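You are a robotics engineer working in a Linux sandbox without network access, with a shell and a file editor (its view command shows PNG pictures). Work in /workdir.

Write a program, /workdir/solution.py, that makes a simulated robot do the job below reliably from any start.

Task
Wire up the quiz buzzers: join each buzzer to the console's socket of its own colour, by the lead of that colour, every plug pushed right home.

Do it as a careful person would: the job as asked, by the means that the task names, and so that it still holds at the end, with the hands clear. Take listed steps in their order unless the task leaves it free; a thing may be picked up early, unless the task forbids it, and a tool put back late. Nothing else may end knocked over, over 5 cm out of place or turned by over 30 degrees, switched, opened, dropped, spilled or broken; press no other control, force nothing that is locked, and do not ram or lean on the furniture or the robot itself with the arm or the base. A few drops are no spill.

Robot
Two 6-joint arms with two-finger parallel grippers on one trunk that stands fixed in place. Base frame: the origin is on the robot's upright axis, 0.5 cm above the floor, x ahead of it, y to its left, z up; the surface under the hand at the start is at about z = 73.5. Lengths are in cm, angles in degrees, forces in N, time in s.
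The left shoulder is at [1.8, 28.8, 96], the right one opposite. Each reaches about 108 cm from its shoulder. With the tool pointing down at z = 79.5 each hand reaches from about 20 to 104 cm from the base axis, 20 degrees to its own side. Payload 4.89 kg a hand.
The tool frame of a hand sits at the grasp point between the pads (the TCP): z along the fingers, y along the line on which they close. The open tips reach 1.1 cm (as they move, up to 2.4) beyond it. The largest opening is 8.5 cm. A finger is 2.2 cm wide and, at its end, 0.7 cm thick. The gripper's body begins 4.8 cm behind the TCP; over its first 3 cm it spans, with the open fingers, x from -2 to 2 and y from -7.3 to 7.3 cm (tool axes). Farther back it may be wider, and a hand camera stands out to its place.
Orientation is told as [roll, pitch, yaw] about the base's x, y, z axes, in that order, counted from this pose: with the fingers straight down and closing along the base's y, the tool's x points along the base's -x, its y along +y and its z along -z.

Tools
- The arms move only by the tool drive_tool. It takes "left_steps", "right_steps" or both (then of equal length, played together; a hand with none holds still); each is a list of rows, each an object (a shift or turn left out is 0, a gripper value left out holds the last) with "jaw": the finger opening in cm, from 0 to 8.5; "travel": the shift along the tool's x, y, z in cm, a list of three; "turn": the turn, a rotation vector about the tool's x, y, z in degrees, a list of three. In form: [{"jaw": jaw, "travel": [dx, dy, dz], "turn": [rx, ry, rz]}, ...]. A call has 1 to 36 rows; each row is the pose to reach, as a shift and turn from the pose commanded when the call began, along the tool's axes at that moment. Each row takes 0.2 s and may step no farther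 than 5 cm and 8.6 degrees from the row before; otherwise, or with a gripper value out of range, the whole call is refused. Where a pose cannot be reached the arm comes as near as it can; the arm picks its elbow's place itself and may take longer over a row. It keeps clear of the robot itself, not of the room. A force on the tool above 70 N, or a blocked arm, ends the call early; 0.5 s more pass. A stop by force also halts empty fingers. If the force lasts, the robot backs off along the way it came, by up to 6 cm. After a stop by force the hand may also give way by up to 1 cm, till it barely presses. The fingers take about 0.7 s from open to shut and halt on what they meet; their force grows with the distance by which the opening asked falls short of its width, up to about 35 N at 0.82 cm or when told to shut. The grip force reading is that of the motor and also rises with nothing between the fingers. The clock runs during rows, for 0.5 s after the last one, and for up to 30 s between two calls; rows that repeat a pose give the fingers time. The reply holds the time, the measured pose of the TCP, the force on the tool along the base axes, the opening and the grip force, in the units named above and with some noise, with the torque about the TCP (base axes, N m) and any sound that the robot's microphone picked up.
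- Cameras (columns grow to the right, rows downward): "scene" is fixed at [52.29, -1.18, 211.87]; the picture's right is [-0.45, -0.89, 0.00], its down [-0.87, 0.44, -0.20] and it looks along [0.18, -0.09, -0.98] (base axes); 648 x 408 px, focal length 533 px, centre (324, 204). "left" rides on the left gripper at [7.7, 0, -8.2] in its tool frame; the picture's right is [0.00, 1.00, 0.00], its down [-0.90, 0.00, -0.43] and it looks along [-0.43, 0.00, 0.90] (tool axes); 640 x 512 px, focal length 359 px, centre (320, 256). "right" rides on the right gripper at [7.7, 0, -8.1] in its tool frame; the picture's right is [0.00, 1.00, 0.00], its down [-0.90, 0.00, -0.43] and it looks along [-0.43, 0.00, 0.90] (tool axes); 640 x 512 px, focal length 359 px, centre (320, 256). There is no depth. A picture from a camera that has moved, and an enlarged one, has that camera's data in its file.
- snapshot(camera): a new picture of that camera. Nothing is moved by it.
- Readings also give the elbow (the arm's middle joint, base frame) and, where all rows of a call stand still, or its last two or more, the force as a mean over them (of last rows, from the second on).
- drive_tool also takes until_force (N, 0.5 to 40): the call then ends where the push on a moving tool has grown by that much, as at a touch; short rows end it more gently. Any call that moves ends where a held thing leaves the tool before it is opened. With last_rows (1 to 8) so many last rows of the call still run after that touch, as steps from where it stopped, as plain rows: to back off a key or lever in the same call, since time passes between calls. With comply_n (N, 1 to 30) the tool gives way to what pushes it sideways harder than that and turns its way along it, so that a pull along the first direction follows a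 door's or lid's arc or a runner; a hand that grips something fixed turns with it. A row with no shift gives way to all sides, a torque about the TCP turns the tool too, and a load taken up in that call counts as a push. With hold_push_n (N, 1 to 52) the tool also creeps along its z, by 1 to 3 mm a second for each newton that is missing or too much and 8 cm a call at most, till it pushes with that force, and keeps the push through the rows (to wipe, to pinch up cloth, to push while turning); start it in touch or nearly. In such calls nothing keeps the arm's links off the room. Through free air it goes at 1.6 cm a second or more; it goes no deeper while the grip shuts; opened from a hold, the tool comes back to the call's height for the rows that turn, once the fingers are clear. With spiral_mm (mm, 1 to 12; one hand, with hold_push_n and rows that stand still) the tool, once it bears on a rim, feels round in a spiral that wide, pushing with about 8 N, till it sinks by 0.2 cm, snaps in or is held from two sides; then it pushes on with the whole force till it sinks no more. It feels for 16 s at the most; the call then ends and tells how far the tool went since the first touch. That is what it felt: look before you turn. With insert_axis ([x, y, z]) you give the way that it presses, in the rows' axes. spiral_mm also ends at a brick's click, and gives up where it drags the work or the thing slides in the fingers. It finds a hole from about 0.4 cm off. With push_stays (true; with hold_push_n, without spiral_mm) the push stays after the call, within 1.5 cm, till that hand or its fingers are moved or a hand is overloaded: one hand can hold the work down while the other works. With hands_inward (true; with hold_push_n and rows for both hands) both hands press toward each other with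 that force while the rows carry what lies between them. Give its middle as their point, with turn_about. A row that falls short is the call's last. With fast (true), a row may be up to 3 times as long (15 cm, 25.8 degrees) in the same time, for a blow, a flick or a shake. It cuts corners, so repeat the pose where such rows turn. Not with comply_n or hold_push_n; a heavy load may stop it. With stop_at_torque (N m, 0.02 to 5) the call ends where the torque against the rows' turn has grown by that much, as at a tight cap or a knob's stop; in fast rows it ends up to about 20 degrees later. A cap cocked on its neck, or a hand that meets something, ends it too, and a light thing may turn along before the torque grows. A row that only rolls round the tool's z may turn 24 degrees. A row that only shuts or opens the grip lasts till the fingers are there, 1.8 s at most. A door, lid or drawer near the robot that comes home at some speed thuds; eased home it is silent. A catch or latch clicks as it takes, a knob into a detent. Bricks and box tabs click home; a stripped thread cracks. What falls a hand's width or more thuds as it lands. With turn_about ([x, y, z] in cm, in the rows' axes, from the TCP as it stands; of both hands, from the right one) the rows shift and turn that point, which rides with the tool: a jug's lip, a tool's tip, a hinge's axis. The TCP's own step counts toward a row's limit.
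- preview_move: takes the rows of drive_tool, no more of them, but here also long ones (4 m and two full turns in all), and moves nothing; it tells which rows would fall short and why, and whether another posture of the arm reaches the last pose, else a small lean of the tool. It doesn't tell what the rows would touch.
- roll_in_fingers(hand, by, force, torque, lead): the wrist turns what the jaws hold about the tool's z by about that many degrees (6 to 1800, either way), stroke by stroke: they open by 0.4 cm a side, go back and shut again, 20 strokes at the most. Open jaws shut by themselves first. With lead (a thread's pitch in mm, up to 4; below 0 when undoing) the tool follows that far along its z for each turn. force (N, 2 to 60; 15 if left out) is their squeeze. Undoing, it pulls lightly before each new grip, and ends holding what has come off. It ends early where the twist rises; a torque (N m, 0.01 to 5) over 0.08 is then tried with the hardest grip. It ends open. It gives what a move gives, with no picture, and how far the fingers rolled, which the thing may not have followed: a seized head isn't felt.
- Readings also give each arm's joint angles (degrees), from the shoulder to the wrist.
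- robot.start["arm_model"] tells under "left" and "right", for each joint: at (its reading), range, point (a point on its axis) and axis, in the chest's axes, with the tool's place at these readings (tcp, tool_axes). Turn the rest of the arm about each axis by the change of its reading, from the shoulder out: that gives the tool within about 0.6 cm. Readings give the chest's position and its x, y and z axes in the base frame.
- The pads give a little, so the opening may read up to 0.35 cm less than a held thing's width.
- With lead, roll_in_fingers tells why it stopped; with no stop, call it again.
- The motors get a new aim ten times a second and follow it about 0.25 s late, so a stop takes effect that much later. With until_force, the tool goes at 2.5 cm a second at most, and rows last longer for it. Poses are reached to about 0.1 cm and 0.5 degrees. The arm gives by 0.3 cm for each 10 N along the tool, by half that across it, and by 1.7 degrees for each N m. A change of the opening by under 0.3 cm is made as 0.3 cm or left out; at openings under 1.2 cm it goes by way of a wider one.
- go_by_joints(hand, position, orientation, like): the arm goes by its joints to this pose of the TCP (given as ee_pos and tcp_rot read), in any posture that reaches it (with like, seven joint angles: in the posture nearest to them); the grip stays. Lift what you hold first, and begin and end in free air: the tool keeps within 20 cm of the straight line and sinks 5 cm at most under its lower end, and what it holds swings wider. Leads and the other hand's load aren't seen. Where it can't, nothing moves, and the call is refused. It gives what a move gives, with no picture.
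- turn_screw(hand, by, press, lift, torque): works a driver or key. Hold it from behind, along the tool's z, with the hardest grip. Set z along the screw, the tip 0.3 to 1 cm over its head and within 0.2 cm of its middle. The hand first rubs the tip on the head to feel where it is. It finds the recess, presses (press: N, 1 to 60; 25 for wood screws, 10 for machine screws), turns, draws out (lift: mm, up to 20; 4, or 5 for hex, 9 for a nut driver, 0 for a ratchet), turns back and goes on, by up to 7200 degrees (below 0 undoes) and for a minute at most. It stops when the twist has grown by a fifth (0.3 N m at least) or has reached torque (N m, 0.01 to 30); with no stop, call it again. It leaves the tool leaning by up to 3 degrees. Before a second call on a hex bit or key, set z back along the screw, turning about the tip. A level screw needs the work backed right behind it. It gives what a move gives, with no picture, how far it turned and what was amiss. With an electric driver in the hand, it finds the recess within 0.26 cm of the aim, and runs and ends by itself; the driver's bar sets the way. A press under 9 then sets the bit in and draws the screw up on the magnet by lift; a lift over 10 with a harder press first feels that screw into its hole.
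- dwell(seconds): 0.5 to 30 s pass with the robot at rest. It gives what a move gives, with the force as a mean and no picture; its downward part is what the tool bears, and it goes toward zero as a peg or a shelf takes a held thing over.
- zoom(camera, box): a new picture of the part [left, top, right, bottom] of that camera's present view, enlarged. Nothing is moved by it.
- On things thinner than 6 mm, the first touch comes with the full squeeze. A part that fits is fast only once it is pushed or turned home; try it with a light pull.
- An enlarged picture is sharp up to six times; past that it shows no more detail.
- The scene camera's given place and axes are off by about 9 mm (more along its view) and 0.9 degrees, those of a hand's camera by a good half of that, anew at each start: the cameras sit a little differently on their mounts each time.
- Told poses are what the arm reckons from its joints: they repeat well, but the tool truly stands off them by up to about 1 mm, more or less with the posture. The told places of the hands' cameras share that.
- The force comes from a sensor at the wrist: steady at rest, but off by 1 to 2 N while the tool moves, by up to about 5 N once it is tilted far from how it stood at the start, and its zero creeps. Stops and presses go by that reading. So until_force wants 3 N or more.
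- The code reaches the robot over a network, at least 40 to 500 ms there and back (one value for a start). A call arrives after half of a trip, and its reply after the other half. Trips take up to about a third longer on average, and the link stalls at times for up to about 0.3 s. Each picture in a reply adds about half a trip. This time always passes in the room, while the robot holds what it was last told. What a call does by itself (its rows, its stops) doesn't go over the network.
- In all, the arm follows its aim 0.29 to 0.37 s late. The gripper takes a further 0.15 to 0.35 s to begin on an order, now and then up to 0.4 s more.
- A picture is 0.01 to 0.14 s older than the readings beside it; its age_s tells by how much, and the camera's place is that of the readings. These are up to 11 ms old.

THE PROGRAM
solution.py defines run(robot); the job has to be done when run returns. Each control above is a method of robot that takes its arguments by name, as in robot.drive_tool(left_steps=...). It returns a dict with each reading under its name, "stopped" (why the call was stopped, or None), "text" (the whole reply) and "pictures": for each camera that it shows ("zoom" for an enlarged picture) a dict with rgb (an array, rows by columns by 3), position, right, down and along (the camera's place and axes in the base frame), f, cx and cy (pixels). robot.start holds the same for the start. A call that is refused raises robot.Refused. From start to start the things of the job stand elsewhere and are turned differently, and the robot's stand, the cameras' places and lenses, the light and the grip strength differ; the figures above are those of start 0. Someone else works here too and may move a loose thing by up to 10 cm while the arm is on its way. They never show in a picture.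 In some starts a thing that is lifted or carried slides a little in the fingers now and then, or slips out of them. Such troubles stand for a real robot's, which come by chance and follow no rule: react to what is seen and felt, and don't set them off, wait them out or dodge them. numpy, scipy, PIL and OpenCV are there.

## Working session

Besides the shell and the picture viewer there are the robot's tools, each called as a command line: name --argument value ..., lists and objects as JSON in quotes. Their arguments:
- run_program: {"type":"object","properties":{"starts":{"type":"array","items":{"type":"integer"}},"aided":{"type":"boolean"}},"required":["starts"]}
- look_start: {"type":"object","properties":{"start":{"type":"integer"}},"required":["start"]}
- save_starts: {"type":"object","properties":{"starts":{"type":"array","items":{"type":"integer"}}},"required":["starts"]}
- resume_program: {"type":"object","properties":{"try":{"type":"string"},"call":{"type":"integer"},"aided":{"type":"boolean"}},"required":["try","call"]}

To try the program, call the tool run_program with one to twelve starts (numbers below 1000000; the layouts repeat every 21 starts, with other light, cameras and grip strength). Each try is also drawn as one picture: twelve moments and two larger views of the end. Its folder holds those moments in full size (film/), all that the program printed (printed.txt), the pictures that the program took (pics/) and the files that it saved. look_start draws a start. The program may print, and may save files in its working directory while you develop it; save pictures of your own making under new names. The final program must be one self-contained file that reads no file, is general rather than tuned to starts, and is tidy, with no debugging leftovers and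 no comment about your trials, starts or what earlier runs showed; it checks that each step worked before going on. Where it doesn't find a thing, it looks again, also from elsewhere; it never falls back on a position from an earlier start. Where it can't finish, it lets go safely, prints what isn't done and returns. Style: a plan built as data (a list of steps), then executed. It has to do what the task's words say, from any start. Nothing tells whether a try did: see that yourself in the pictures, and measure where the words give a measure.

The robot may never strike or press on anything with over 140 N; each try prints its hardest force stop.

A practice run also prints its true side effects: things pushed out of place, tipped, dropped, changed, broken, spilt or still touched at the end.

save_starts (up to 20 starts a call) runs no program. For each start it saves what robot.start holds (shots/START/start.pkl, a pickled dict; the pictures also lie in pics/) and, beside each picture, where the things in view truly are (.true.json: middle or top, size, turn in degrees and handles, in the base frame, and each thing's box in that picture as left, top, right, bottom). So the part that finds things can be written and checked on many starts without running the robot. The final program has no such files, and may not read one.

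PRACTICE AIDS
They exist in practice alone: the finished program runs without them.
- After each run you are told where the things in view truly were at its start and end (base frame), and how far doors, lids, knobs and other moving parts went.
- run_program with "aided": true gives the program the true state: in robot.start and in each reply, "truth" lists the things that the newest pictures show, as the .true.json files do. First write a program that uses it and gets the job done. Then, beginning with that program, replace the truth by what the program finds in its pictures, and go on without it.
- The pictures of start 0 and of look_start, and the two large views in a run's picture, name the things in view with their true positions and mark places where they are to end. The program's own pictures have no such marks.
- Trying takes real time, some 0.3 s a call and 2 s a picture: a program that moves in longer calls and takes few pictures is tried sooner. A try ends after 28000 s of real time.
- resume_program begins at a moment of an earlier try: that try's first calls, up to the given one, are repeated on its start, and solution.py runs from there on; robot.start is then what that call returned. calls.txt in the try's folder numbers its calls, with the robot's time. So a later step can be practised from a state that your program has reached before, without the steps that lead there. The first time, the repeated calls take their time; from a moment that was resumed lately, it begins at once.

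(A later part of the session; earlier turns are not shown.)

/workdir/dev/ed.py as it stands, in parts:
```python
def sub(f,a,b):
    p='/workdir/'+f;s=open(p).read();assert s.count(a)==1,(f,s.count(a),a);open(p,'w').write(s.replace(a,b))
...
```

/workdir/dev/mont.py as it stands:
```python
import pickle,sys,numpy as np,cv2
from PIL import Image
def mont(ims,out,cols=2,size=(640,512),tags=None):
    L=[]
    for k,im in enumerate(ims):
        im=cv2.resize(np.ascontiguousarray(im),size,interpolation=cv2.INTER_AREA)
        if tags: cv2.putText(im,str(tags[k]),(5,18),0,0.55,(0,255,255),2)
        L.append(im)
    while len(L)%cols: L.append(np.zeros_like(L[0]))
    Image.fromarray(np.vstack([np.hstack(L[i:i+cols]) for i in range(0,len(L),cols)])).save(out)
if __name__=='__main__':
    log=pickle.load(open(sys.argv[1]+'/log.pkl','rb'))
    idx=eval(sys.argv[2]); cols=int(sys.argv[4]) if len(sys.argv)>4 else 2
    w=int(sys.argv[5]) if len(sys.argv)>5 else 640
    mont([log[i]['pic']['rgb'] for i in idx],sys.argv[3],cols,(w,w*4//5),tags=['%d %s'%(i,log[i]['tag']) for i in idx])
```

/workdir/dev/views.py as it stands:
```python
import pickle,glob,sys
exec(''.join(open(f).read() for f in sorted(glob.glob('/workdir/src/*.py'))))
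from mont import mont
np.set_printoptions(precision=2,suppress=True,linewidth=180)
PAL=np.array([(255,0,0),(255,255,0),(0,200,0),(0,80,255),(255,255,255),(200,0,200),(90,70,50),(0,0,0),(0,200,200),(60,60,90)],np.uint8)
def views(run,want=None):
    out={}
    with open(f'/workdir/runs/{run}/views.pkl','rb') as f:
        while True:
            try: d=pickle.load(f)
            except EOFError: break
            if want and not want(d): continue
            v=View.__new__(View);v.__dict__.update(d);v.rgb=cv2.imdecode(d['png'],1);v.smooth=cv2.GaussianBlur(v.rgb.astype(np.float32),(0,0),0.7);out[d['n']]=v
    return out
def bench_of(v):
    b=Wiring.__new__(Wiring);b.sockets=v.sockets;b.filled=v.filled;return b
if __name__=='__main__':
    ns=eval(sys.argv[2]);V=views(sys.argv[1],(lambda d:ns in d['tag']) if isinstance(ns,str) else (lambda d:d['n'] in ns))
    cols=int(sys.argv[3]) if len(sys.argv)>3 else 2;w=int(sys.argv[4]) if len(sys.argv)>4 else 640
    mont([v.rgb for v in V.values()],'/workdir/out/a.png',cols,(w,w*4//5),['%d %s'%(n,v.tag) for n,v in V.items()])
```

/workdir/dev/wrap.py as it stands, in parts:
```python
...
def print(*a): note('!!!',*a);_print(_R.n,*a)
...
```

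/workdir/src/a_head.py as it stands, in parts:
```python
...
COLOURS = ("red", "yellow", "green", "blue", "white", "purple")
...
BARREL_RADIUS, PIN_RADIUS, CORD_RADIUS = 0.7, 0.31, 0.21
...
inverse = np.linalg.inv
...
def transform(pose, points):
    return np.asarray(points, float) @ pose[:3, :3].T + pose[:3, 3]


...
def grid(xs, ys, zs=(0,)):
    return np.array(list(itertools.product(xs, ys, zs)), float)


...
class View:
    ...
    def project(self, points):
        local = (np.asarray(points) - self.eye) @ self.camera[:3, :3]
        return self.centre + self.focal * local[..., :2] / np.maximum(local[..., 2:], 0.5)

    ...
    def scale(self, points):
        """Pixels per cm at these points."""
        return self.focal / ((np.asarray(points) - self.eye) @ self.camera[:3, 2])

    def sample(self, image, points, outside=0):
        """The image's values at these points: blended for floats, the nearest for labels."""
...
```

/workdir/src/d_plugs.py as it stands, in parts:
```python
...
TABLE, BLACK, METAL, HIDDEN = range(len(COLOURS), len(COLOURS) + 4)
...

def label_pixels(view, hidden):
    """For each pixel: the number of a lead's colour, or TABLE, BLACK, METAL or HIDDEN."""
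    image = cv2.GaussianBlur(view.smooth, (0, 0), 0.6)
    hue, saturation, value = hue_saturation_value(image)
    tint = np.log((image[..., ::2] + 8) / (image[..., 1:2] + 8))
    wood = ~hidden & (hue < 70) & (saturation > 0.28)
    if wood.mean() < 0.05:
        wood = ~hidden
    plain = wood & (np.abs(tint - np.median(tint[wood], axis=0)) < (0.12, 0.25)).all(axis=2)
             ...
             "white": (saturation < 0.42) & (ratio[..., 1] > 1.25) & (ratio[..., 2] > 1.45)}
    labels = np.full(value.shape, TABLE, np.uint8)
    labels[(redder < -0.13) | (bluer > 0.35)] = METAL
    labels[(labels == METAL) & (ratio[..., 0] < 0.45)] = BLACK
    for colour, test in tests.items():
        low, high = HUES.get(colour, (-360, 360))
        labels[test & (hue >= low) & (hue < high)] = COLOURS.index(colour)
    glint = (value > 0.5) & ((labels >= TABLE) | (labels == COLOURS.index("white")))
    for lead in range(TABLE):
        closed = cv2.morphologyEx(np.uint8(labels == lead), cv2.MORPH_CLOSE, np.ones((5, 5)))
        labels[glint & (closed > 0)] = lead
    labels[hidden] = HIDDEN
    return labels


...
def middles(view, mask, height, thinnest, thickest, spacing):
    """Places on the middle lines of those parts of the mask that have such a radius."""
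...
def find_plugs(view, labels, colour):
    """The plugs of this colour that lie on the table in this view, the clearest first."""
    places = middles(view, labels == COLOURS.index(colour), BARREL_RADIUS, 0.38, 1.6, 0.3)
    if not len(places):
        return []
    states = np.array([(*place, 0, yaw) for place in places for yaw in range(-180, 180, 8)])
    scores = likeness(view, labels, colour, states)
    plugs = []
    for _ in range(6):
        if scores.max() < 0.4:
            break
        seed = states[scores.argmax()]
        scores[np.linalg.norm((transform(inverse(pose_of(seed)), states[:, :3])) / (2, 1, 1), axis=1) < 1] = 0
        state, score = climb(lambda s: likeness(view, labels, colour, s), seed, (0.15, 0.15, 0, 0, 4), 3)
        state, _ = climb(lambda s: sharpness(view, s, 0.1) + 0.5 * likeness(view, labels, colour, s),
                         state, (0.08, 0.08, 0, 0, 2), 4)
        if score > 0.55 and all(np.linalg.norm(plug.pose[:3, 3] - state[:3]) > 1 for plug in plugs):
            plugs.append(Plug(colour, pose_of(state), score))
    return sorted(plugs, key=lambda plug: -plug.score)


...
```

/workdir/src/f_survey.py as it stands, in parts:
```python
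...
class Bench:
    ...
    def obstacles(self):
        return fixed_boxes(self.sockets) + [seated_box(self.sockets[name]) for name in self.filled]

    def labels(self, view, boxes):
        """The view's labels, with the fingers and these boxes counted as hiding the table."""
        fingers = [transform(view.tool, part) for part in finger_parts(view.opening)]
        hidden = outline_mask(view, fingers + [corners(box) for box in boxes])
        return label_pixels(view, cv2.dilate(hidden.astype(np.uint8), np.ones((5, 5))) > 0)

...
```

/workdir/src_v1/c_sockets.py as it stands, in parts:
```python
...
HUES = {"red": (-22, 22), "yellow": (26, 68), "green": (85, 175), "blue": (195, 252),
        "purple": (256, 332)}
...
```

```bash
cd /workdir; cat src/e_room.py src/f_survey.py; cat dev/mk.sh dev/wrap.py dev/var.py dev/log.sh dev/seq.py dev/pick.py dev/t7.py dev/ed.py; ls; ls runs 2>/dev/null | tail -30
```

```text
# ---------------------------------------------------------------- keeping clear

def finger_sections(opening):
    """A finger and its links, from the tip back: half their depth, inner and outer y, and z."""
    half = opening / 2
    tip = np.sqrt(5.75 ** 2 - (half - 0.57) ** 2) - 3.3
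    outline = ((FINGER_HALF_WIDTH, FINGER_THICKNESS, 0), (1.1, 0.8, 0.55), (1.1, 1.2, 0.65),
               (1.1, 1.45, 1.1), (1.1, 1.45, 3.5), (1.5, 1.8, 3.9), (1.5, 2.8, 4.55),
               (1.5, 3.05, 4.9), (2.0, 3.8, 6.4), (2.0, max(6.4 - half, 3.1), 9.3))
    return np.array([(depth, half, half + outer, tip - back) for depth, outer, back in outline])


def finger_parts(opening):
    """The corners of the fingers' convex parts, in the tool frame."""
    sections = finger_sections(opening)
    return [np.vstack([grid((-depth, depth), (side * inner, side * outer), (z,))
                       for depth, inner, outer, z in pair])
            for pair in zip(sections, sections[1:]) for side in (-1, 1)]


@functools.cache
def gripper_points(opening):
    """Points all over the gripper and its camera, in the tool frame."""
    sections = finger_sections(opening)
    fingers = [grid(np.linspace(-depth, depth, 3), side * np.linspace(inner, outer, 4), (z,))
               for low, high in zip(sections, sections[1:]) for side in (-1, 1)
               for depth, inner, outer, z in np.linspace(low, high, int(low[3] - high[3]) + 1, False)]
    return np.vstack(fingers + [grid((-2, 2), np.linspace(-6.4, 6.4, 9), (-6.9,)),
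                                grid((-3.8, 0, 3.8), (-3.8, 0, 3.8), (-9.5,)),
                                grid((6, 8, 10), (-1.8, 0, 1.8), (-7.4,))])


PLUG_POINTS = np.vstack([grid((-3.5, SLEEVE_END, 2.5, 3.5, PIN_TIP), (-0.3, 0.3), (-0.3,)),
                         grid((-BARREL_HALF, 0, BARREL_HALF), (-0.6, 0.6), (-0.6, 0.6))])


def fixed_boxes(sockets):
    """The console, and each buzzer with its dome and its bracket."""
    boxes = [((0, -15, 0), (10, 15, 8.2))]
    for (kind, _), (x, y, _) in sockets.items():
        if kind == "buzzer":
            boxes += [((x, y - 3, 0), (x + 6, y + 3, 5)),
                      ((x + 0.5, y - 2.5, 5), (x + 5.5, y + 2.5, 6.6)),
                      ((x + 1.1, y - 1.9, 6), (x + 4.9, y + 1.9, 7.7)),
                      ((x + 6, y - 2.6, 0), (x + 8.2, y + 2.6, 0.5))]
    return boxes


def seated_box(socket):
    return socket + (SLEEVE_END - SEATED, -0.7, -0.7), socket + (0, 0.7, 0.7)


def clearance(points, boxes):
    """The least distance from the points to the boxes; below zero inside one."""
    low, high = np.array(boxes, float).transpose(1, 0, 2)
    near = (np.maximum(low - points.max(axis=0), points.min(axis=0) - high) < 5).all(axis=1)
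    outside = np.maximum(low[near] - points[:, None], points[:, None] - high[near])
    distances = np.linalg.norm(np.maximum(outside, 0), axis=2) + np.minimum(outside.max(axis=2), 0)
    return distances.min(initial=5)


def room_for(tool, opening, boxes):
    return clearance(transform(tool, gripper_points(opening)), boxes)


def way_round(start, end, sockets):
    """The corners of a short way over the table that leads round the console and the buzzers."""
    boxes = [box for box in fixed_boxes(sockets) if box[1][2] > 1]
    start, end = (np.r_[place[:2], 0] for place in (start, end))
    gates = grid((-0.5, -15.5), (-19, 19))
    wanted = min(2.5, clearance(np.array([start, end]), boxes)) - 0.1

    def cost(way):
        points = np.vstack([np.linspace(a, b, 30) for a, b in zip(way, way[1:])])
        length = np.linalg.norm(np.diff(way, axis=0), axis=1).sum()
        return length + 50 * max(0, wanted - clearance(points, boxes))

    return min((np.array([start, *via, end]) for count in range(3)
                for via in itertools.permutations(gates, count)), key=cost)


# ---------------------------------------------------------------- the bench

class Bench:
    """The two hands and what is known of the things before them."""

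    def __init__(self, robot):
        self.hands = [Hand(robot, "left"), Hand(robot, "right")]
        self.ready = []         # hands whose camera is calibrated
        self.sockets = {}       # (kind, colour) -> middle of the hole
        self.filled = set()     # sockets that hold their plug

    def use(self, hand):
        for other in self.hands:
            if other is not hand:
                other.park()
        return hand

    def obstacles(self):
        return fixed_boxes(self.sockets) + [seated_box(self.sockets[name]) for name in self.filled]

    def labels(self, view, boxes):
        """The view's labels, with the fingers and these boxes counted as hiding the table."""
        fingers = [transform(view.tool, part) for part in finger_parts(view.opening)]
        hidden = outline_mask(view, fingers + [corners(box) for box in boxes])
        return label_pixels(view, cv2.dilate(hidden.astype(np.uint8), np.ones((5, 5))) > 0)

    def view_from(self, hand, *viewpoint, **angles):
        self.use(hand).travel(hand.viewpoint(*viewpoint, **angles), jaw=JAW_OPEN)
        return hand.look()

    def find_console(self):
        """Set the bench frame roughly; gives the console's colours from right to left."""
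        for hand in self.hands:
            hand.bench = frame((0, 0, TABLE_ROUGHLY))
        views = [hand.place(hand.first_view) for hand in self.hands]
        bearings = itertools.cycle((-10, 20, -40, 45, 5, -25))
        for attempt in range(10):
            row, order = console_row([mark for view in views for mark in socket_marks(view)])
            if row is None:
                bench = frame(yaw=next(bearings)) @ frame((85, 0, TABLE_ROUGHLY))
            else:
                bench = self.hands[0].bench @ row
            for hand in self.hands:
                hand.bench = bench
            if len(order) == len(COLOURS) and attempt > 0:
                return order
            hand = max(self.hands, key=lambda hand: hand.spare(FINGERS_DOWN))
            views = [self.view_from(hand, (0, 0, SOCKET_HEIGHT), (29, 25, 33)[attempt % 3] if order else 42,
                                    yaw=(0, 15, 0, -15)[attempt % 4], tilt=20, above=6)]
        raise Failed("the console was not found")

    def survey(self):
        """Find all twelve sockets, and calibrate both hands' cameras on them."""
        order = self.find_console()
        for hand in sorted(self.hands, key=lambda hand: hand.parked):
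            side, marks = hand.side, []
            # Where to look (x, y), from how far, and the view's yaw, tilt and aim.
            rounds = ((((0, 0), 25, -35, 12, 0), ((0, 0), 24, 20, 33, 24), ((-5, 18), 34, 0, 25, 16),
                       ((-8, 30), 27, 25, 22, 5), ((-8, 30), 26, -25, 20, 10)),
                      (((-8, 32), 25, 0, 28, 12), ((-8, 26), 30, -10, 30, 5), ((0, 4), 24, -15, 22, 8)),
                      (((-8, 42), 30, 0, 25, 10), ((-14, 32), 28, 12, 30, 5), ((-2, 32), 30, -12, 25, 15)))
            for looks in rounds:
                for (x, y), distance, yaw, tilt, above in looks:
                    marks += socket_marks(self.view_from(hand, (x, side * y, SOCKET_HEIGHT), distance,
                                                         yaw=side * yaw, tilt=tilt, above=above))
                found = calibrate(hand, marks, order)
                buzzers = [name for name in found if name[0] == "buzzer" and side * found[name][1] > 0]
                if len(buzzers) >= 3 and len(found) >= 8:
                    break
            if len(found) >= 5:
                self.ready.append(hand)
                self.sockets.update({name: found[name] for name in found
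                                     if name[0] == "console" or name in buzzers})
        if not self.ready:
            raise Failed("the sockets could not be measured")
        for hand in self.hands:
            hand.boxes = fixed_boxes(self.sockets)


cd /workdir; cat src/*.py $@ dev/wrap.py > solution.py; python3 -c "import ast;ast.parse(open('solution.py').read())"; python3 -m pyflakes solution.py 2>/dev/null | head


# ---- development wrapper
import pickle as _pk, time as _tm
np.set_printoptions(precision=2,suppress=True,linewidth=200)
class _Logged:
    def __init__(s,robot):
        s._r=robot;s.start=robot.start;s.Refused=robot.Refused;s.n=0;s.t0=_tm.time();s.t=0;s.truth=None
    def __getattr__(s,k):
        f=getattr(s._r,k)
        def call(**kw):
            r=f(**kw);s.n+=1;s.t=r.get('time_s',s.t)
            if r.get('pictures'): s.truth=r.get('truth')
            return r
        return call
def _extra(r): return [l for l in r['text'].split('\n') if not l.startswith(('left_','right_','left joints','right joints','chest','time','stopped in'))]
_print=print
def note(*a):
    with open('log.txt','a') as f: _print('[%d %.0f/%.0f]'%(_R.n,_R.t,_tm.time()-_R.t0),*a,file=f)
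def print(*a): note('!!!',*a);_print(_R.n,*a)
_look,_drive=Hand.look,Hand.drive
def _l(s,closely_at=None):
    import sys
    v=_look(s,closely_at);fr=sys._getframe(1);tag=fr.f_code.co_name+'<'+fr.f_back.f_code.co_name
    d={k:x for k,x in v.__dict__.items() if k not in('smooth','rgb')}
    d.update(png=cv2.imencode('.png',v.rgb)[1],hand=s.name,bench=s.bench,n=_R.n,tag=tag,truth=_R.truth,sockets=dict(_B[0].sockets),filled=set(_B[0].filled))
    with open('views.pkl','ab') as f: _pk.dump(d,f)
    note('   look',tag);return v
def _d(s,rows,**o):
    r=_drive(s,rows,**o);p=s.pose
    note('   ',s.name[0],len(rows),{k[:5]:v for k,v in o.items() if k!='insert_axis'} or '',p[:3,3],Rotation.from_matrix((p@FINGERS_DOWN)[:3,:3]).as_euler('xyz',degrees=True).round(1),'F',s.force.round(1),'w',s.opening,(r or '')[:170].replace('the force on the tool changed by as much as was asked; the commanded pose now lies on the row\'s line, as far along as the tool got','FORCE'),*_extra(s.reply))
    return r
Hand.look,Hand.drive=_l,_d
_B=[];_init=Bench.__init__
def _i(s,r): _B.append(s);_init(s,r)
Bench.__init__=_i
def _spy(owner,name,show):
    f=owner[name] if isinstance(owner,dict) else getattr(owner,name)
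    def g(*a,**k):
        r=f(*a,**k);note('  ',name,*show(r,*a));return r
    if isinstance(owner,dict): owner[name]=g
    else: setattr(owner,name,g)
_spy(Wiring,'best_grasp',lambda r,s,n,*a:(n,None) if r is None else (n,r.hand.name,state_of(r.target.pose),'behind %.1f tc %.1f'%r.target[1:],r.style[:8],'cost %.1f'%r.cost))
_spy(Wiring,'aim',lambda r,s,h,n:(n,r-s.sockets[n],state_of(h.pose@h.held),'bite %.2f'%bite(h.held)))
_spy(globals(),'plug_gap',lambda r,v,l,c,s:(c,s,r))
_spy(globals(),'best_fit',lambda r,v,p,s:(state_of(inverse(p[0])@r[0]),'%.2f'%r[1]))
_conn=Wiring.connect
def connect(s,n): note('=== connect',n);_conn(s,n)
Wiring.connect=connect
_sa=Wiring.set_aside
def set_aside(s,n): note('=== aside',n);_sa(s,n)
Wiring.set_aside=set_aside
_run=run
def run(robot):
    global _R
    _R=_Logged(robot);_run(_R);note('end')
_plan=wiring_plan
def wiring_plan(sockets):
    global OVER_THE_LEADS,SLOPE
    k=_KEYS.get(round(_R.start['left_ee_pos'][0],1),0)
    OVER_THE_LEADS,SLOPE=((18,1),(14,1),(18,9),(22,1.5))[k%4]
    p=_plan(sockets);p=p[:7] if k<4 else p[7:14]
    _print('variant',k,OVER_THE_LEADS,SLOPE)
    return p+[Step(Wiring.withdraw,[],1)]
_KEYS= {44.3: 0, 62.9: 1, 55.2: 2, 54.2: 3, 54.6: 4, 52.2: 5, 52.4: 6, 55.9: 7}
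#!/bin/bash
# log.sh RUN from to
f=/workdir/runs/$1/log.txt; [ -f $f ] || f=/workdir/runs/$1/printed.txt
awk -v a=$2 -v b=$3 '/^\[/{n=substr($1,2)+0} n>=a&&n<=b' $f | grep -v -E "refit" | sed -E -e 's/^\[([0-9]+) [0-9]+\/[0-9]+\] +/\1 /' -e 's/ +/ /g' -e 's/\[ /[/g' -e 's/stops so far.*//' -e 's/; the commanded pose is now the measured one//' -e 's/\((left|right) hand\)//' -e 's/it sank and bears again, or is held from two sides/SANK/' -e 's/the (left|right) tool went since the first touch/went/' -e "s/'//g" -e 's/view_from<//' -e 's/<fetch_and_insert//'| cut -c1-${4:-230}
from views import *
# seq.py run:lo-hi ...
ims=[];tags=[]
for a in sys.argv[1:]:
    r,_,rg=a.partition(':');lo,hi=map(int,(rg or '0-9999').split('-'))
    V=views(r,lambda d:lo<=d['n']<=hi and ('choose' in d['tag'] or 'overview' in d['tag']) and d['camera'][2,3]>35)
    ims+=[v.rgb[:360] for v in V.values()];tags+=['%s:%d'%(r[9:],n) for n in V]
print(len(ims))
mont(ims[:30],'/workdir/out/a.png',5,(384,216),tags)
from views import *
# pick.py cols width run:n,n run:n
ims=[];tags=[]
for a in sys.argv[3:]:
    r,ns=a.split(':');ns=eval('['+ns+']')
    V=views(r,lambda d:d['n'] in ns)
    ims+=[v.rgb for v in V.values()];tags+=['%s %d'%(r[9:],n) for n in V]
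w=int(sys.argv[2]);mont(ims,'/workdir/out/a.png',int(sys.argv[1]),(w,w*4//5),tags)
from views import *
import time
# t7.py run:n:kind:colour ...
ims=[];tags=[]
for a in sys.argv[1:]:
    run,n,kind,colour=a.split(':');n=int(n);name=({'b':'buzzer','c':'console'}[kind],colour)
    v=views(run,lambda d:d['n']==n)[n]
    class R: start=pickle.load(open('/workdir/shots/%d/start.pkl'%(int(run[9:])%21),'rb'))
    b=Wiring(R);b.sockets=v.sockets;b.filled=v.filled;b.ready=b.hands
    for h in b.hands:h.bench=v.bench
    t=time.time();L=b.labels(v,b.obstacles());r=b.best_grasp(name,v,L)
    if r: print(a,r.hand.name,state_of(r.target.pose),r.target[1:],r.style[:8],'%.1f'%r.cost,'%.1fs'%(time.time()-t))
    im=(PAL[L]//2+v.rgb//2)
    for tg in find_targets(v,L,colour,b.tethers(colour),b.side_of(colour)):
        p=v.project(transform(tg.pose,[(0,0,0),(0,1,0)])).round().astype(int);cv2.line(im,tuple(p[0]),tuple(p[1]),(255,128,255))
    if r:
        for s in(-1,1): cv2.polylines(im,[v.project(transform(grip_pose(r.target,r.style),[(x,s*(r.style.jaw/2+y),FINGER_TIP) for x,y in((-1.1,0),(1.1,0),(1.1,.75),(-1.1,.75))])).round().astype(np.int32)],True,(0,255,255))
    ims.append(im[:360]);tags.append(a[9:])
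mont(ims,'/workdir/out/a.png',3,(640,360),tags)
def sub(f,a,b):
    p='/workdir/'+f;s=open(p).read();assert s.count(a)==1,(f,s.count(a),a);open(p,'w').write(s.replace(a,b))
def span(f,a,z,b):
    p='/workdir/'+f;s=open(p).read();assert s.count(a)==1,(f,s.count(a),a);i=s.index(a);j=s.index(z,i) if z else len(s);open(p,'w').write(s[:i]+b+s[j:])
dev
out
pics
runs
shots
solution.py
src
src_v1
start0
003_start0
006_start0
006_start20
006_start7
007_start0
008_start0
009_start0
009_start1
009_start4
009_start7
010_start0
010_start1
010_start2
010_start3
010_start4
010_start7
011_start0
011_start1
011_start2
011_start3
011_start4
011_start5
011_start6
011_start7
```

```bash
cd /workdir/dev; python3 seq.py 011_start3; sh log.sh 011_start3 120 200 200 | grep -v " look " | head -70
```

```text
16
120 r 14 {until: 7} [-35.91 -30.97 31.59] [-0.3 0.1 8.8] F [1.2 -0.6 0.3] w 8.52 
121 l 10 [-17.83 17.13 28.37] [0. 0.1 0. ] F [0.3 0.8 -0.1] w 8.52 
122 best_grasp (buzzer, yellow) left [-8.4 5.37 0.7 -0. 0.43] behind 0.0 tc 0.7 (True, -0.7, 0.7, 0, 1.9, 18, 0, 0) cost 3.1
123 l 5 [-8.58 7.68 14.33] [0. 0. 0.] F [0.6 0.3 0. ] w 8.52 
124 best_grasp (buzzer, yellow) left [-8.42 5.35 0.7 -0. 0.57] behind 0.0 tc 0.2 (True, -0.7, 0.7, 0, 1.9, 18, 0, 0) cost 0.7
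125 l 5 [-11.41 5.3 7.94] [0.2 -18.1 0.4] F [1.1 0.8 -0.6] w 1.92 
126 best_fit [0. 0.03 0.04 0.18 -0.19] 0.72
127 l 12 {until: 4} [-9.8 5.37 2.84] [-0.2 -17.8 0.5] F [1. 1.2 0. ] w 1.92 
128 l 1 [-9.8 5.36 2.83] [-0.2 -17.8 0.5] F [0.6 1. -0.1] w 1.44 
129 l 36 {until: 7} [-17.56 32.43 10.58] [-0.2 -17.9 0. ] F [1.3 0.9 -0.1] w 1.44 
130 l 4 {until: 7} [-17.55 32.42 5.31] [-0.2 -17.8 0. ] F [1.1 0.6 -0.5] w 1.44 
131 best_fit [0.24 0.04 -0.15 -1.24 0.03] 0.69
131 aim (buzzer, yellow) [0. -0. -0.] [-15.92 32.45 3.07 -1.07 -0.01] bite 0.65
132 l 16 {until: 7} [-14.59 32.34 5.42] [0.2 -16.8 -0.2] F [-4.2 0.4 0.2] w 1.44 
133 l 23 {until: 40} [-12.38 32.35 5.29] [0.3 -15.4 -0.2] F [-28.4 1.6 1.1] w 1.44 heard: snap
134 l 2 [-12.41 32.36 5.28] [0.3 -16.1 -0.2] F [-12.2 0.5 -1.4] w 1.44 
135 l 1 [-12.41 32.36 5.28] [0.3 -16.1 -0.2] F [0.4 0.3 -0.4] w 2.28 
136 l 2 {until: 7} [-14.14 32.33 12.68] [0.4 -16.8 -0.3] F [1.7 0.7 -0.5] w 2.28 
137 l 1 {until: 7} [-13. 32.57 15.53] [-0.2 -15. 0.4] F [1. 0.4 -0.4] w 8.52 
138 plug_gap yellow [-9.99 32.4 3.2 ] -0.0841057233628284
138 === connect (console, yellow)
139 l 10 {until: 7} [-47.23 40.18 31.4 ] [0.1 -0.1 8.7] F [0.6 -0.1 -0.3] w 8.52 
140 r 13 [-19.4 15.71 28.87] [0.2 -0.1 0.1] F [0.9 -0.5 1.1] w 8.52 
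141 best_grasp (console, yellow) right [-14.27 8.34 0.7 0. -50.38] behind 0.0 tc 0.3 (True, -0.3, 0.7, 0, 2.2, 18, 0, 0) cost 4.6
142 r 5 [-8.85 8.49 14.7 ] [0.1 0. 0.1] F [1. 1. 1.] w 8.52 
143 best_grasp (console, yellow) None
143 !!! connect console yellow - no plug was found that can be taken
143 === connect (console, yellow)
144 r 5 [-19.32 15.69 28.75] [-0.2 0.1 -0. ] F [1.6 -0. -0.1] w 8.52 
145 best_grasp (console, yellow) right [-17.64 12.53 0.21 0. -50.08] behind 5.6 tc 1.1 (False, 0, 0.21, 0, 1.7, 0, 0, 0) cost 5.7
146 r 5 [-12.22 12.58 14.76] [0.1 0.2 0.1] F [1.2 0.3 1.1] w 8.52 
147 best_grasp (console, yellow) None
147 !!! connect console yellow - no plug was found that can be taken
147 === connect (console, yellow)
148 r 5 [-19.39 15.64 28.77] [0. 0. 0.1] F [1.5 -0.6 0.7] w 8.52 
149 best_grasp (console, yellow) right [-18.81 14.11 0.21 0. -50.22] behind 7.6 tc 1.5 (False, 0, 0.21, 0, 1.7, 0, 0, 0) cost 6.0
150 r 4 [-13.25 14.16 14.69] [0.1 0.2 0.1] F [0.8 -0.6 0.7] w 8.52 
151 best_grasp (console, yellow) None
151 !!! connect console yellow - no plug was found that can be taken
151 === connect (console, yellow)
152 r 4 [-19.46 15.67 28.78] [-0.3 -0.3 0.1] F [1.3 0.1 1. ] w 8.52 
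153 best_grasp (console, yellow) right [-14.24 8.29 0.7 0. -50.84] behind 0.0 tc 0.0 (True, -0.3, 0.7, 0, 2.2, 18, 0, 0) cost 7.0
154 r 5 [-8.76 8.41 14.76] [0.1 -0.2 0.1] F [1.2 0.4 0.1] w 8.52 
155 best_grasp (console, yellow) None
155 !!! connect console yellow - no plug was found that can be taken
155 === connect (console, yellow)
156 r 5 [-19.23 15.74 28.74] [0. 0.2 0.1] F [1.5 -0.2 0.1] w 8.52 
157 best_grasp (console, yellow) right [-22.43 17.61 0.21 0. -38.02] behind 12.6 tc 2.5 (False, 0, 0.21, 0, 1.7, 0, 0, 0) cost 7.0
158 r 4 [-17.01 17.62 14.77] [0. 0. -0.3] F [1.3 0.9 0.6] w 8.52 
159 best_grasp (console, yellow) right [-22.37 17.47 0.21 0. -38.04] behind 12.6 tc 2.5 (False, 0, 0.21, 0, 1.7, 0, 0, 0) cost 7.0
160 r 8 [-22.38 17.52 7.85] [0.1 -0.1 -38. ] F [0.9 0.2 0.5] w 1.73 
161 r 12 {until: 4} [-22.35 17.42 2.42] [0.1 -0.1 -38. ] F [1.8 -0.3 1.5] w 1.73 stopped in row 12 : FORCE
162 r 1 [-22.35 17.42 2.42] [0.1 -0.1 -38. ] F [1.4 0.1 0.8] w 0.29 
163 r 8 {until: 7} [-23.33 21.13 3.53] [-0.2 -0.1 -35.1] F [1.5 -0.3 0.8] w 0.29 
164 r 2 {until: 4} [-23.35 21.13 3.1 ] [-0.2 -0.1 -35.1] F [1.1 -0. 0.5] w 0.29 
165 r 1 [-23.35 21.13 3.09] [-0.2 -0.1 -35.1] F [1.6 -0.3 0.8] w 1.27 
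166 r 3 {until: 7} [-23.34 21.14 12.53] [-0.2 -0.1 -35.1] F [1.4 -0.3 0.3] w 1.27 
167 r 6 {until: 7} [-19.25 15.61 28.78] [-0. -0.1 0.1] F [1.2 -0. 0.5] w 8.47 
168 best_grasp (console, yellow) right [-16.83 11.21 0.7 0. -63.51] behind 0.0 tc 0.5 (True, 0.15, 0.7, 0, 2.2, 18, 0, 0) cost 2.8
169 r 5 [-11.41 11.33 14.64] [0. 0. 0.1] F [0.9 0.6 1.1] w 8.47 
170 best_grasp (console, yellow) None
170 !!! connect console yellow - no plug was found that can be taken
170 === connect (console, yellow)
171 r 5 [-19.27 15.55 28.82] [0. 0. 0.1] F [1.2 0.1 1. ] w 8.47 
172 best_grasp (console, yellow) right [-16.83 11.2 0.7 0. -63.9 ] behind 0.0 tc 0.4 (True, 0.15, 0.7, 0, 2.2, 18, 0, 0) cost 6.1
173 r 5 [-11.43 11.37 14.7 ] [0. 0.2 0.1] F [1.1 0.4 0.6] w 8.47 
174 best_grasp (console, yellow) None
174 !!! connect console yellow - no plug was found that can be taken
174 === connect (console, yellow)
175 r 5 [-19.33 15.56 28.78] [0. 0. 0.1] F [1.7 0.2 -0.4] w 8.47 
```

View /workdir/out/a.png

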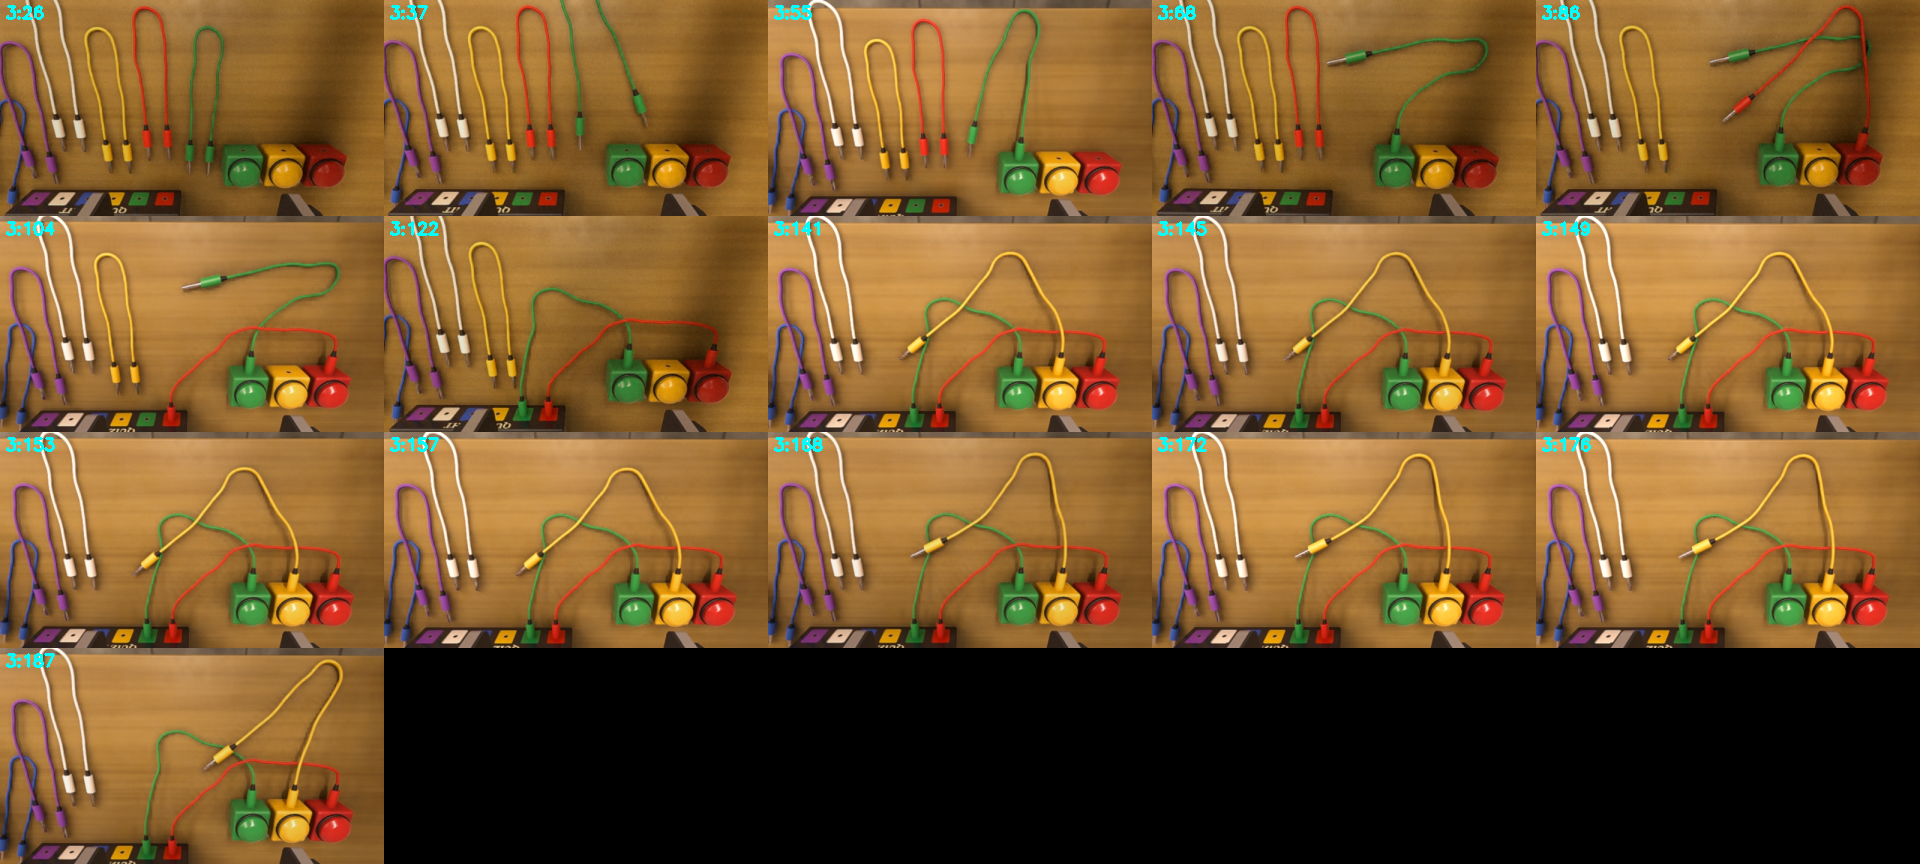

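```bash
cd /workdir/dev; python3 t7.py 011_start3:143:c:yellow 011_start3:147:c:yellow 011_start3:170:c:yellow 011_start3:159:c:yellow 011_start7:95:c:green 011_start7:93:c:green; sh log.sh 011_start7 90 100 200 | grep -v " look "
```

```text
011_start3:159:c:yellow right [-14.18   8.28   0.7    0.   -50.04] (0, 0) (True, 0.15, 0.7, 0, 2.2, 18, 0, 0) 4.5 0.2s
011_start7:93:c:green right [-24.15  18.98   0.7    0.   -76.04] (0, 0) (True, -0.3, 0.7, 0, 2.2, 18, 0, 0) 0.0 0.2s
90 r 1 {until: 7} [-2.35 11.82 15.61] [0.2 -15. 0.2] F [-0.2 0.8 0.1] w 8.51 
91 plug_gap red [0. 12. 3.2] -0.030378667681578486
91 === connect (console, green)
92 r 6 {until: 7} [-17.14 17.01 28.22] [0. -0.2 -0.2] F [0. 0.4 0.3] w 8.51 
93 best_grasp (console, green) right [-24.15 18.98 0.7 0. -76.04] behind 0.0 tc 0.0 (True, -0.3, 0.7, 0, 2.2, 18, 0, 0) cost 0.0
94 r 4 [-18.14 18.84 14.28] [-0.1 -0. -0.2] F [-0. 0.2 0.7] w 8.51 
95 best_grasp (console, green) None
95 !!! connect console green - no plug was found that can be taken
95 === connect (console, green)
96 r 4 [-17.14 16.92 28.21] [-0.1 0. 0.1] F [-0.1 0.1 0.2] w 8.51 
97 best_grasp (console, green) right [-24.13 18.97 0.7 0. -76.32] behind 0.0 tc 0.0 (True, -0.3, 0.7, 0, 2.2, 18, 0, 0) cost 3.0
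98 r 4 [-18.15 18.9 14.19] [-0.2 0.1 0.3] F [0.2 -0.5 0.6] w 8.51 
99 best_grasp (console, green) right [-24.12 18.98 0.7 0. -76.13] behind 0.0 tc 0.0 (True, -0.7, 0.7, 0, 2.2, 18, 0, 0) cost 4.3
100 r 14 [-24.8 21.98 8.08] [0.1 -17.6 -76.3] F [-0.2 0.2 0.2] w 2.21 
```

View /workdir/out/a.png

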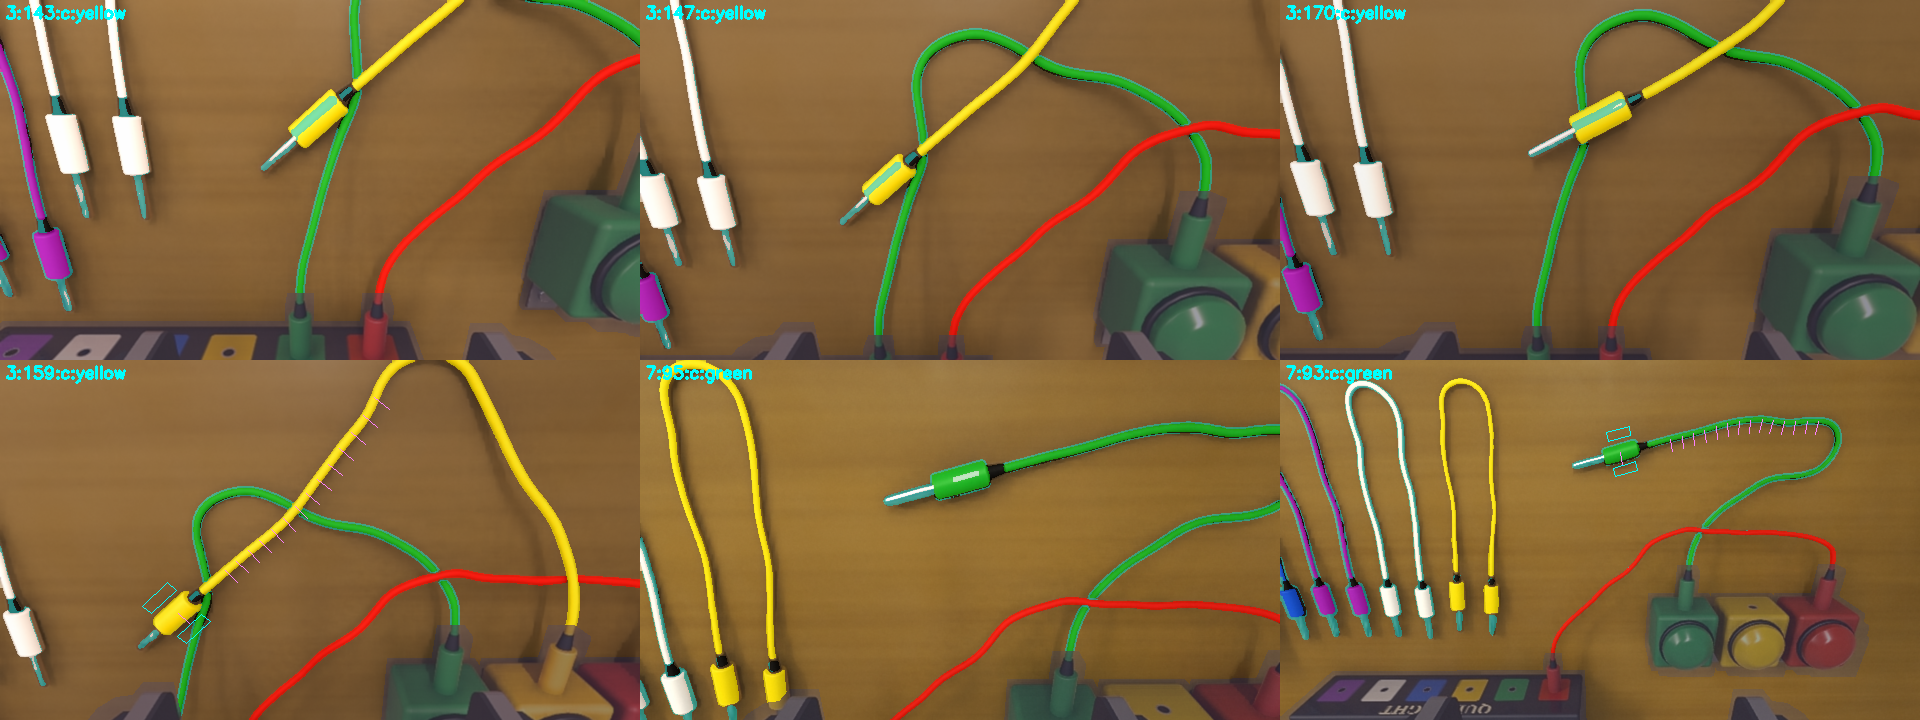

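```bash
cd /workdir/dev; cat views.py; ls; python3 - <<'E'
from views import *
V=views('011_start3',lambda d:d['n']==143)
v=V[143]
for t in v.truth: print(t)
E
```

```text
import pickle,glob,sys
exec(''.join(open(f).read() for f in sorted(glob.glob('/workdir/src/*.py'))))
from mont import mont
np.set_printoptions(precision=2,suppress=True,linewidth=180)
PAL=np.array([(255,0,0),(255,255,0),(0,200,0),(0,80,255),(255,255,255),(200,0,200),(90,70,50),(0,0,0),(0,200,200),(60,60,90)],np.uint8)
def views(run,want=None):
    out={}
    with open(f'/workdir/runs/{run}/views.pkl','rb') as f:
        while True:
            try: d=pickle.load(f)
            except EOFError: break
            if want and not want(d): continue
            v=View.__new__(View);v.__dict__.update(d);v.rgb=cv2.imdecode(d['png'],1);v.smooth=cv2.GaussianBlur(v.rgb.astype(np.float32),(0,0),0.7);out[d['n']]=v
    return out
def bench_of(v):
    b=Wiring.__new__(Wiring);b.sockets=v.sockets;b.filled=v.filled;return b
if __name__=='__main__':
    ns=eval(sys.argv[2]);V=views(sys.argv[1],(lambda d:ns in d['tag']) if isinstance(ns,str) else (lambda d:d['n'] in ns))
    cols=int(sys.argv[3]) if len(sys.argv)>3 else 2;w=int(sys.argv[4]) if len(sys.argv)>4 else 640
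    mont([v.rgb for v in V.values()],'/workdir/out/a.png',cols,(w,w*4//5),['%d %s'%(n,v.tag) for n,v in V.items()])
ba1.py
base0.py
col.pkl
colstat.py
e1.py
e2.py
e3.py
e4.py
ed.py
f1.py
g1.py
geo.py
lay.py
lay2.py
log.sh
m1.py
m2.py
mk.sh
mont.py
pick.py
reach.py
seq.py
sheet.py
sheet2.py
t1.py
t2.py
t3.py
t4.py
t5.py
t6.py
t7.py
truth.py
var.py
views.py
vis0.py
weak.py
wrap.py
{'name': 'red lead', 'centre': [80.5, 15.4, 77.3], 'corners': [[82.9, 29.9, 77.8], [80.1, 29.1, 77.5], [86.0, 2.3, 77.6], [88.5, 1.5, 77.8]], 'top_z': 77.8}
{'name': 'red jack plug', 'centre': [86.1, 29.4, 77.8], 'size': [1.4, 1.4, 7.0], 'yaw': -99.0, 'tilt': 90, 'foot_top_z': [77.1, 78.5]}
{'name': 'red jack plug', 'centre': [91.7, 0.9, 77.8], 'size': [1.4, 1.4, 7.0], 'yaw': -99.0, 'tilt': 90, 'foot_top_z': [77.1, 78.6]}
{'name': 'yellow lead', 'centre': [72.4, 14.9, 75.9], 'corners': [[67.4, 18.2, 75.2], [66.3, 14.5, 74.8], [76.3, 1.5, 75.7], [81.8, 23.2, 77.8]], 'top_z': 77.8}
{'name': 'yellow jack plug', 'centre': [85.1, 22.7, 77.8], 'size': [1.4, 1.4, 7.0], 'yaw': -99.0, 'tilt': 90, 'foot_top_z': [77.1, 78.6]}
{'name': 'yellow jack plug', 'centre': [78.0, -1.3, 75.4], 'size': [1.4, 1.4, 7.0], 'yaw': -150.0, 'tilt': 85, 'foot_top_z': [74.2, 76.6]}
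{'name': 'green lead', 'centre': [77.1, 5.7, 76.0], 'corners': [[80.7, 16.5, 77.8], [71.2, 6.5, 74.9], [72.6, 2.1, 74.9], [87.7, -3.3, 77.8]], 'top_z': 77.8}
{'name': 'green jack plug', 'centre': [84.0, 15.9, 77.8], 'size': [1.4, 1.4, 7.0], 'yaw': -99.0, 'tilt': 90, 'foot_top_z': [77.1, 78.5]}
{'name': 'green jack plug', 'centre': [91.0, -3.8, 77.8], 'size': [1.4, 1.4, 7.0], 'yaw': -99.0, 'tilt': 90, 'foot_top_z': [77.0, 78.6]}
{'name': 'blue lead', 'centre': [78.3, -25.1, 74.9], 'corners': [[72.2, -19.6, 74.8], [70.9, -22.1, 74.8], [84.8, -31.6, 75.3], [86.7, -28.5, 75.3]], 'top_z': 75.3}
{'name': 'blue jack plug', 'centre': [89.4, -30.3, 75.3], 'size': [1.4, 1.4, 7.0], 'yaw': -123.0, 'tilt': 90, 'foot_top_z': [74.6, 76.1]}
{'name': 'blue jack plug', 'centre': [87.6, -33.4, 75.3], 'size': [1.4, 1.4, 7.0], 'yaw': -124.0, 'tilt': 90, 'foot_top_z': [74.6, 76.1]}
{'name': 'white lead', 'centre': [65.8, -10.9, 74.9], 'corners': [[58.8, -7.9, 74.8], [57.6, -10.8, 74.8], [74.3, -14.2, 75.3], [74.9, -10.7, 75.3]], 'top_z': 75.3}
{'name': 'white jack plug', 'centre': [78.2, -11.3, 75.3], 'size': [1.4, 1.4, 7.0], 'yaw': -100.0, 'tilt': 90, 'foot_top_z': [74.6, 76.1]}
{'name': 'white jack plug', 'centre': [77.5, -14.8, 75.3], 'size': [1.4, 1.4, 7.0], 'yaw': -100.0, 'tilt': 90, 'foot_top_z': [74.6, 76.1]}
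{'name': 'purple lead', 'centre': [71.0, -18.2, 75.1], 'corners': [[63.9, -15.0, 74.9], [63.2, -17.5, 75.2], [78.8, -22.1, 75.4], [80.6, -18.4, 75.3]], 'top_z': 75.4}
```

```bash
cd /workdir/dev; cat > t8.py <<'E'
from views import *
# t8.py runs...: plug finding against the truth in the choose views
import multiprocessing as mp
def one(run):
    V=views(run,lambda d:'choose' in d['tag'] and d['truth']);out=[];tot=0
    for n,v in V.items():
        b=bench_of(v);L=b.labels(v,b.obstacles())
        for c in COLOURS:
            P=find_plugs(v,L,c);T=[]
            for t in v.truth:
                if t['name']==c+' jack plug': T.append(transform(inverse(v.bench),t['centre']))
            mid=[transform(p.pose,(0.9,0,0)) for p in P]
            for t in T:
                px=v.project(t);m=3.6*v.scale(t)
                if t[2]<2.6 and m<px[0]<640-m and m<px[1]<512-m and (v.sample(L,t+grid((-2,0,2),(-2,0,2)),HIDDEN)!=HIDDEN).all():
                    tot+=1
                    if not any(np.linalg.norm((q-t)[:2])<0.9 for q in mid): out.append((run,n,'miss',c,px))
            for p,q in zip(P,mid):
                if not any(np.linalg.norm((q-t)[:2])<0.9 for t in T) and len(T)==2: out.append((run,n,'false%.2f'%p.score,c,v.project(q)))
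    ims=[]
    for _,n,k,c,px in out:
        v=V[n];b=bench_of(v);L=b.labels(v,b.obstacles());x,y=np.clip(px.astype(int)-80,0,(480,352))
        ims.append(np.hstack([v.rgb[y:y+160,x:x+160],PAL[L][y:y+160,x:x+160]]))
    return tot,out,ims
if __name__=='__main__':
    R=mp.Pool(2).map(one,sys.argv[1:]);out=sum((r[1] for r in R),[]);ims=sum((r[2] for r in R),[])
    print(sum(r[0] for r in R),Counter(o[2][:4] for o in out))
    k=max(1,-(-len(ims)//36))
    mont(ims[::k],'/workdir/out/a.png',6,(320,160),['%s:%d %s %s'%(o[0][1:3]+o[0][8:],o[1],o[2],o[3]) for o in out[::k]])
E
time python3 t8.py 011_start{0,1,2,3,4,5,6,7} 010_start{0,1,2,3,4,7}
python3 - <<'E'
from ed import *
sub('src/d_plugs.py','''    for lead in range(TABLE):
        closed = cv2.morphologyEx(np.uint8(labels == lead), cv2.MORPH_CLOSE, np.ones((5, 5)))
        labels[glint & (closed > 0)] = lead
''','''    for lead, colour in enumerate(COLOURS):
        labels[glint & bridged(labels == lead, 5)] = lead
        if colour in HUES:
            tinted = (hue >= HUES[colour][0]) & (hue < HUES[colour][1]) & (labels == METAL)
            labels[glint & tinted & bridged(labels == lead, 11)] = lead
''')
sub('src/d_plugs.py','''def label_pixels(''','''def bridged(mask, gap):
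    return cv2.morphologyEx(np.uint8(mask), cv2.MORPH_CLOSE, np.ones((gap, gap))) > 0


def label_pixels(''')
sub('src/d_plugs.py','''    places = middles(view, labels == COLOURS.index(colour), BARREL_RADIUS, 0.38, 1.6, 0.3)
''','''    places = middles(view, bridged(labels == COLOURS.index(colour), 9), BARREL_RADIUS, 0.38, 1.6, 0.3)
''')
E
time python3 t8.py 011_start{0,1,2,3,4,5,6,7} 010_start{0,1,2,3,4,7}
```

```text
2103 Counter({'fals': 62, 'miss': 58})
2103 Counter({'fals': 64, 'miss': 39})
real	0m51.473s
user	1m29.879s
sys	0m3.472s

real	0m51.366s
user	1m30.793s
sys	0m3.507s
```

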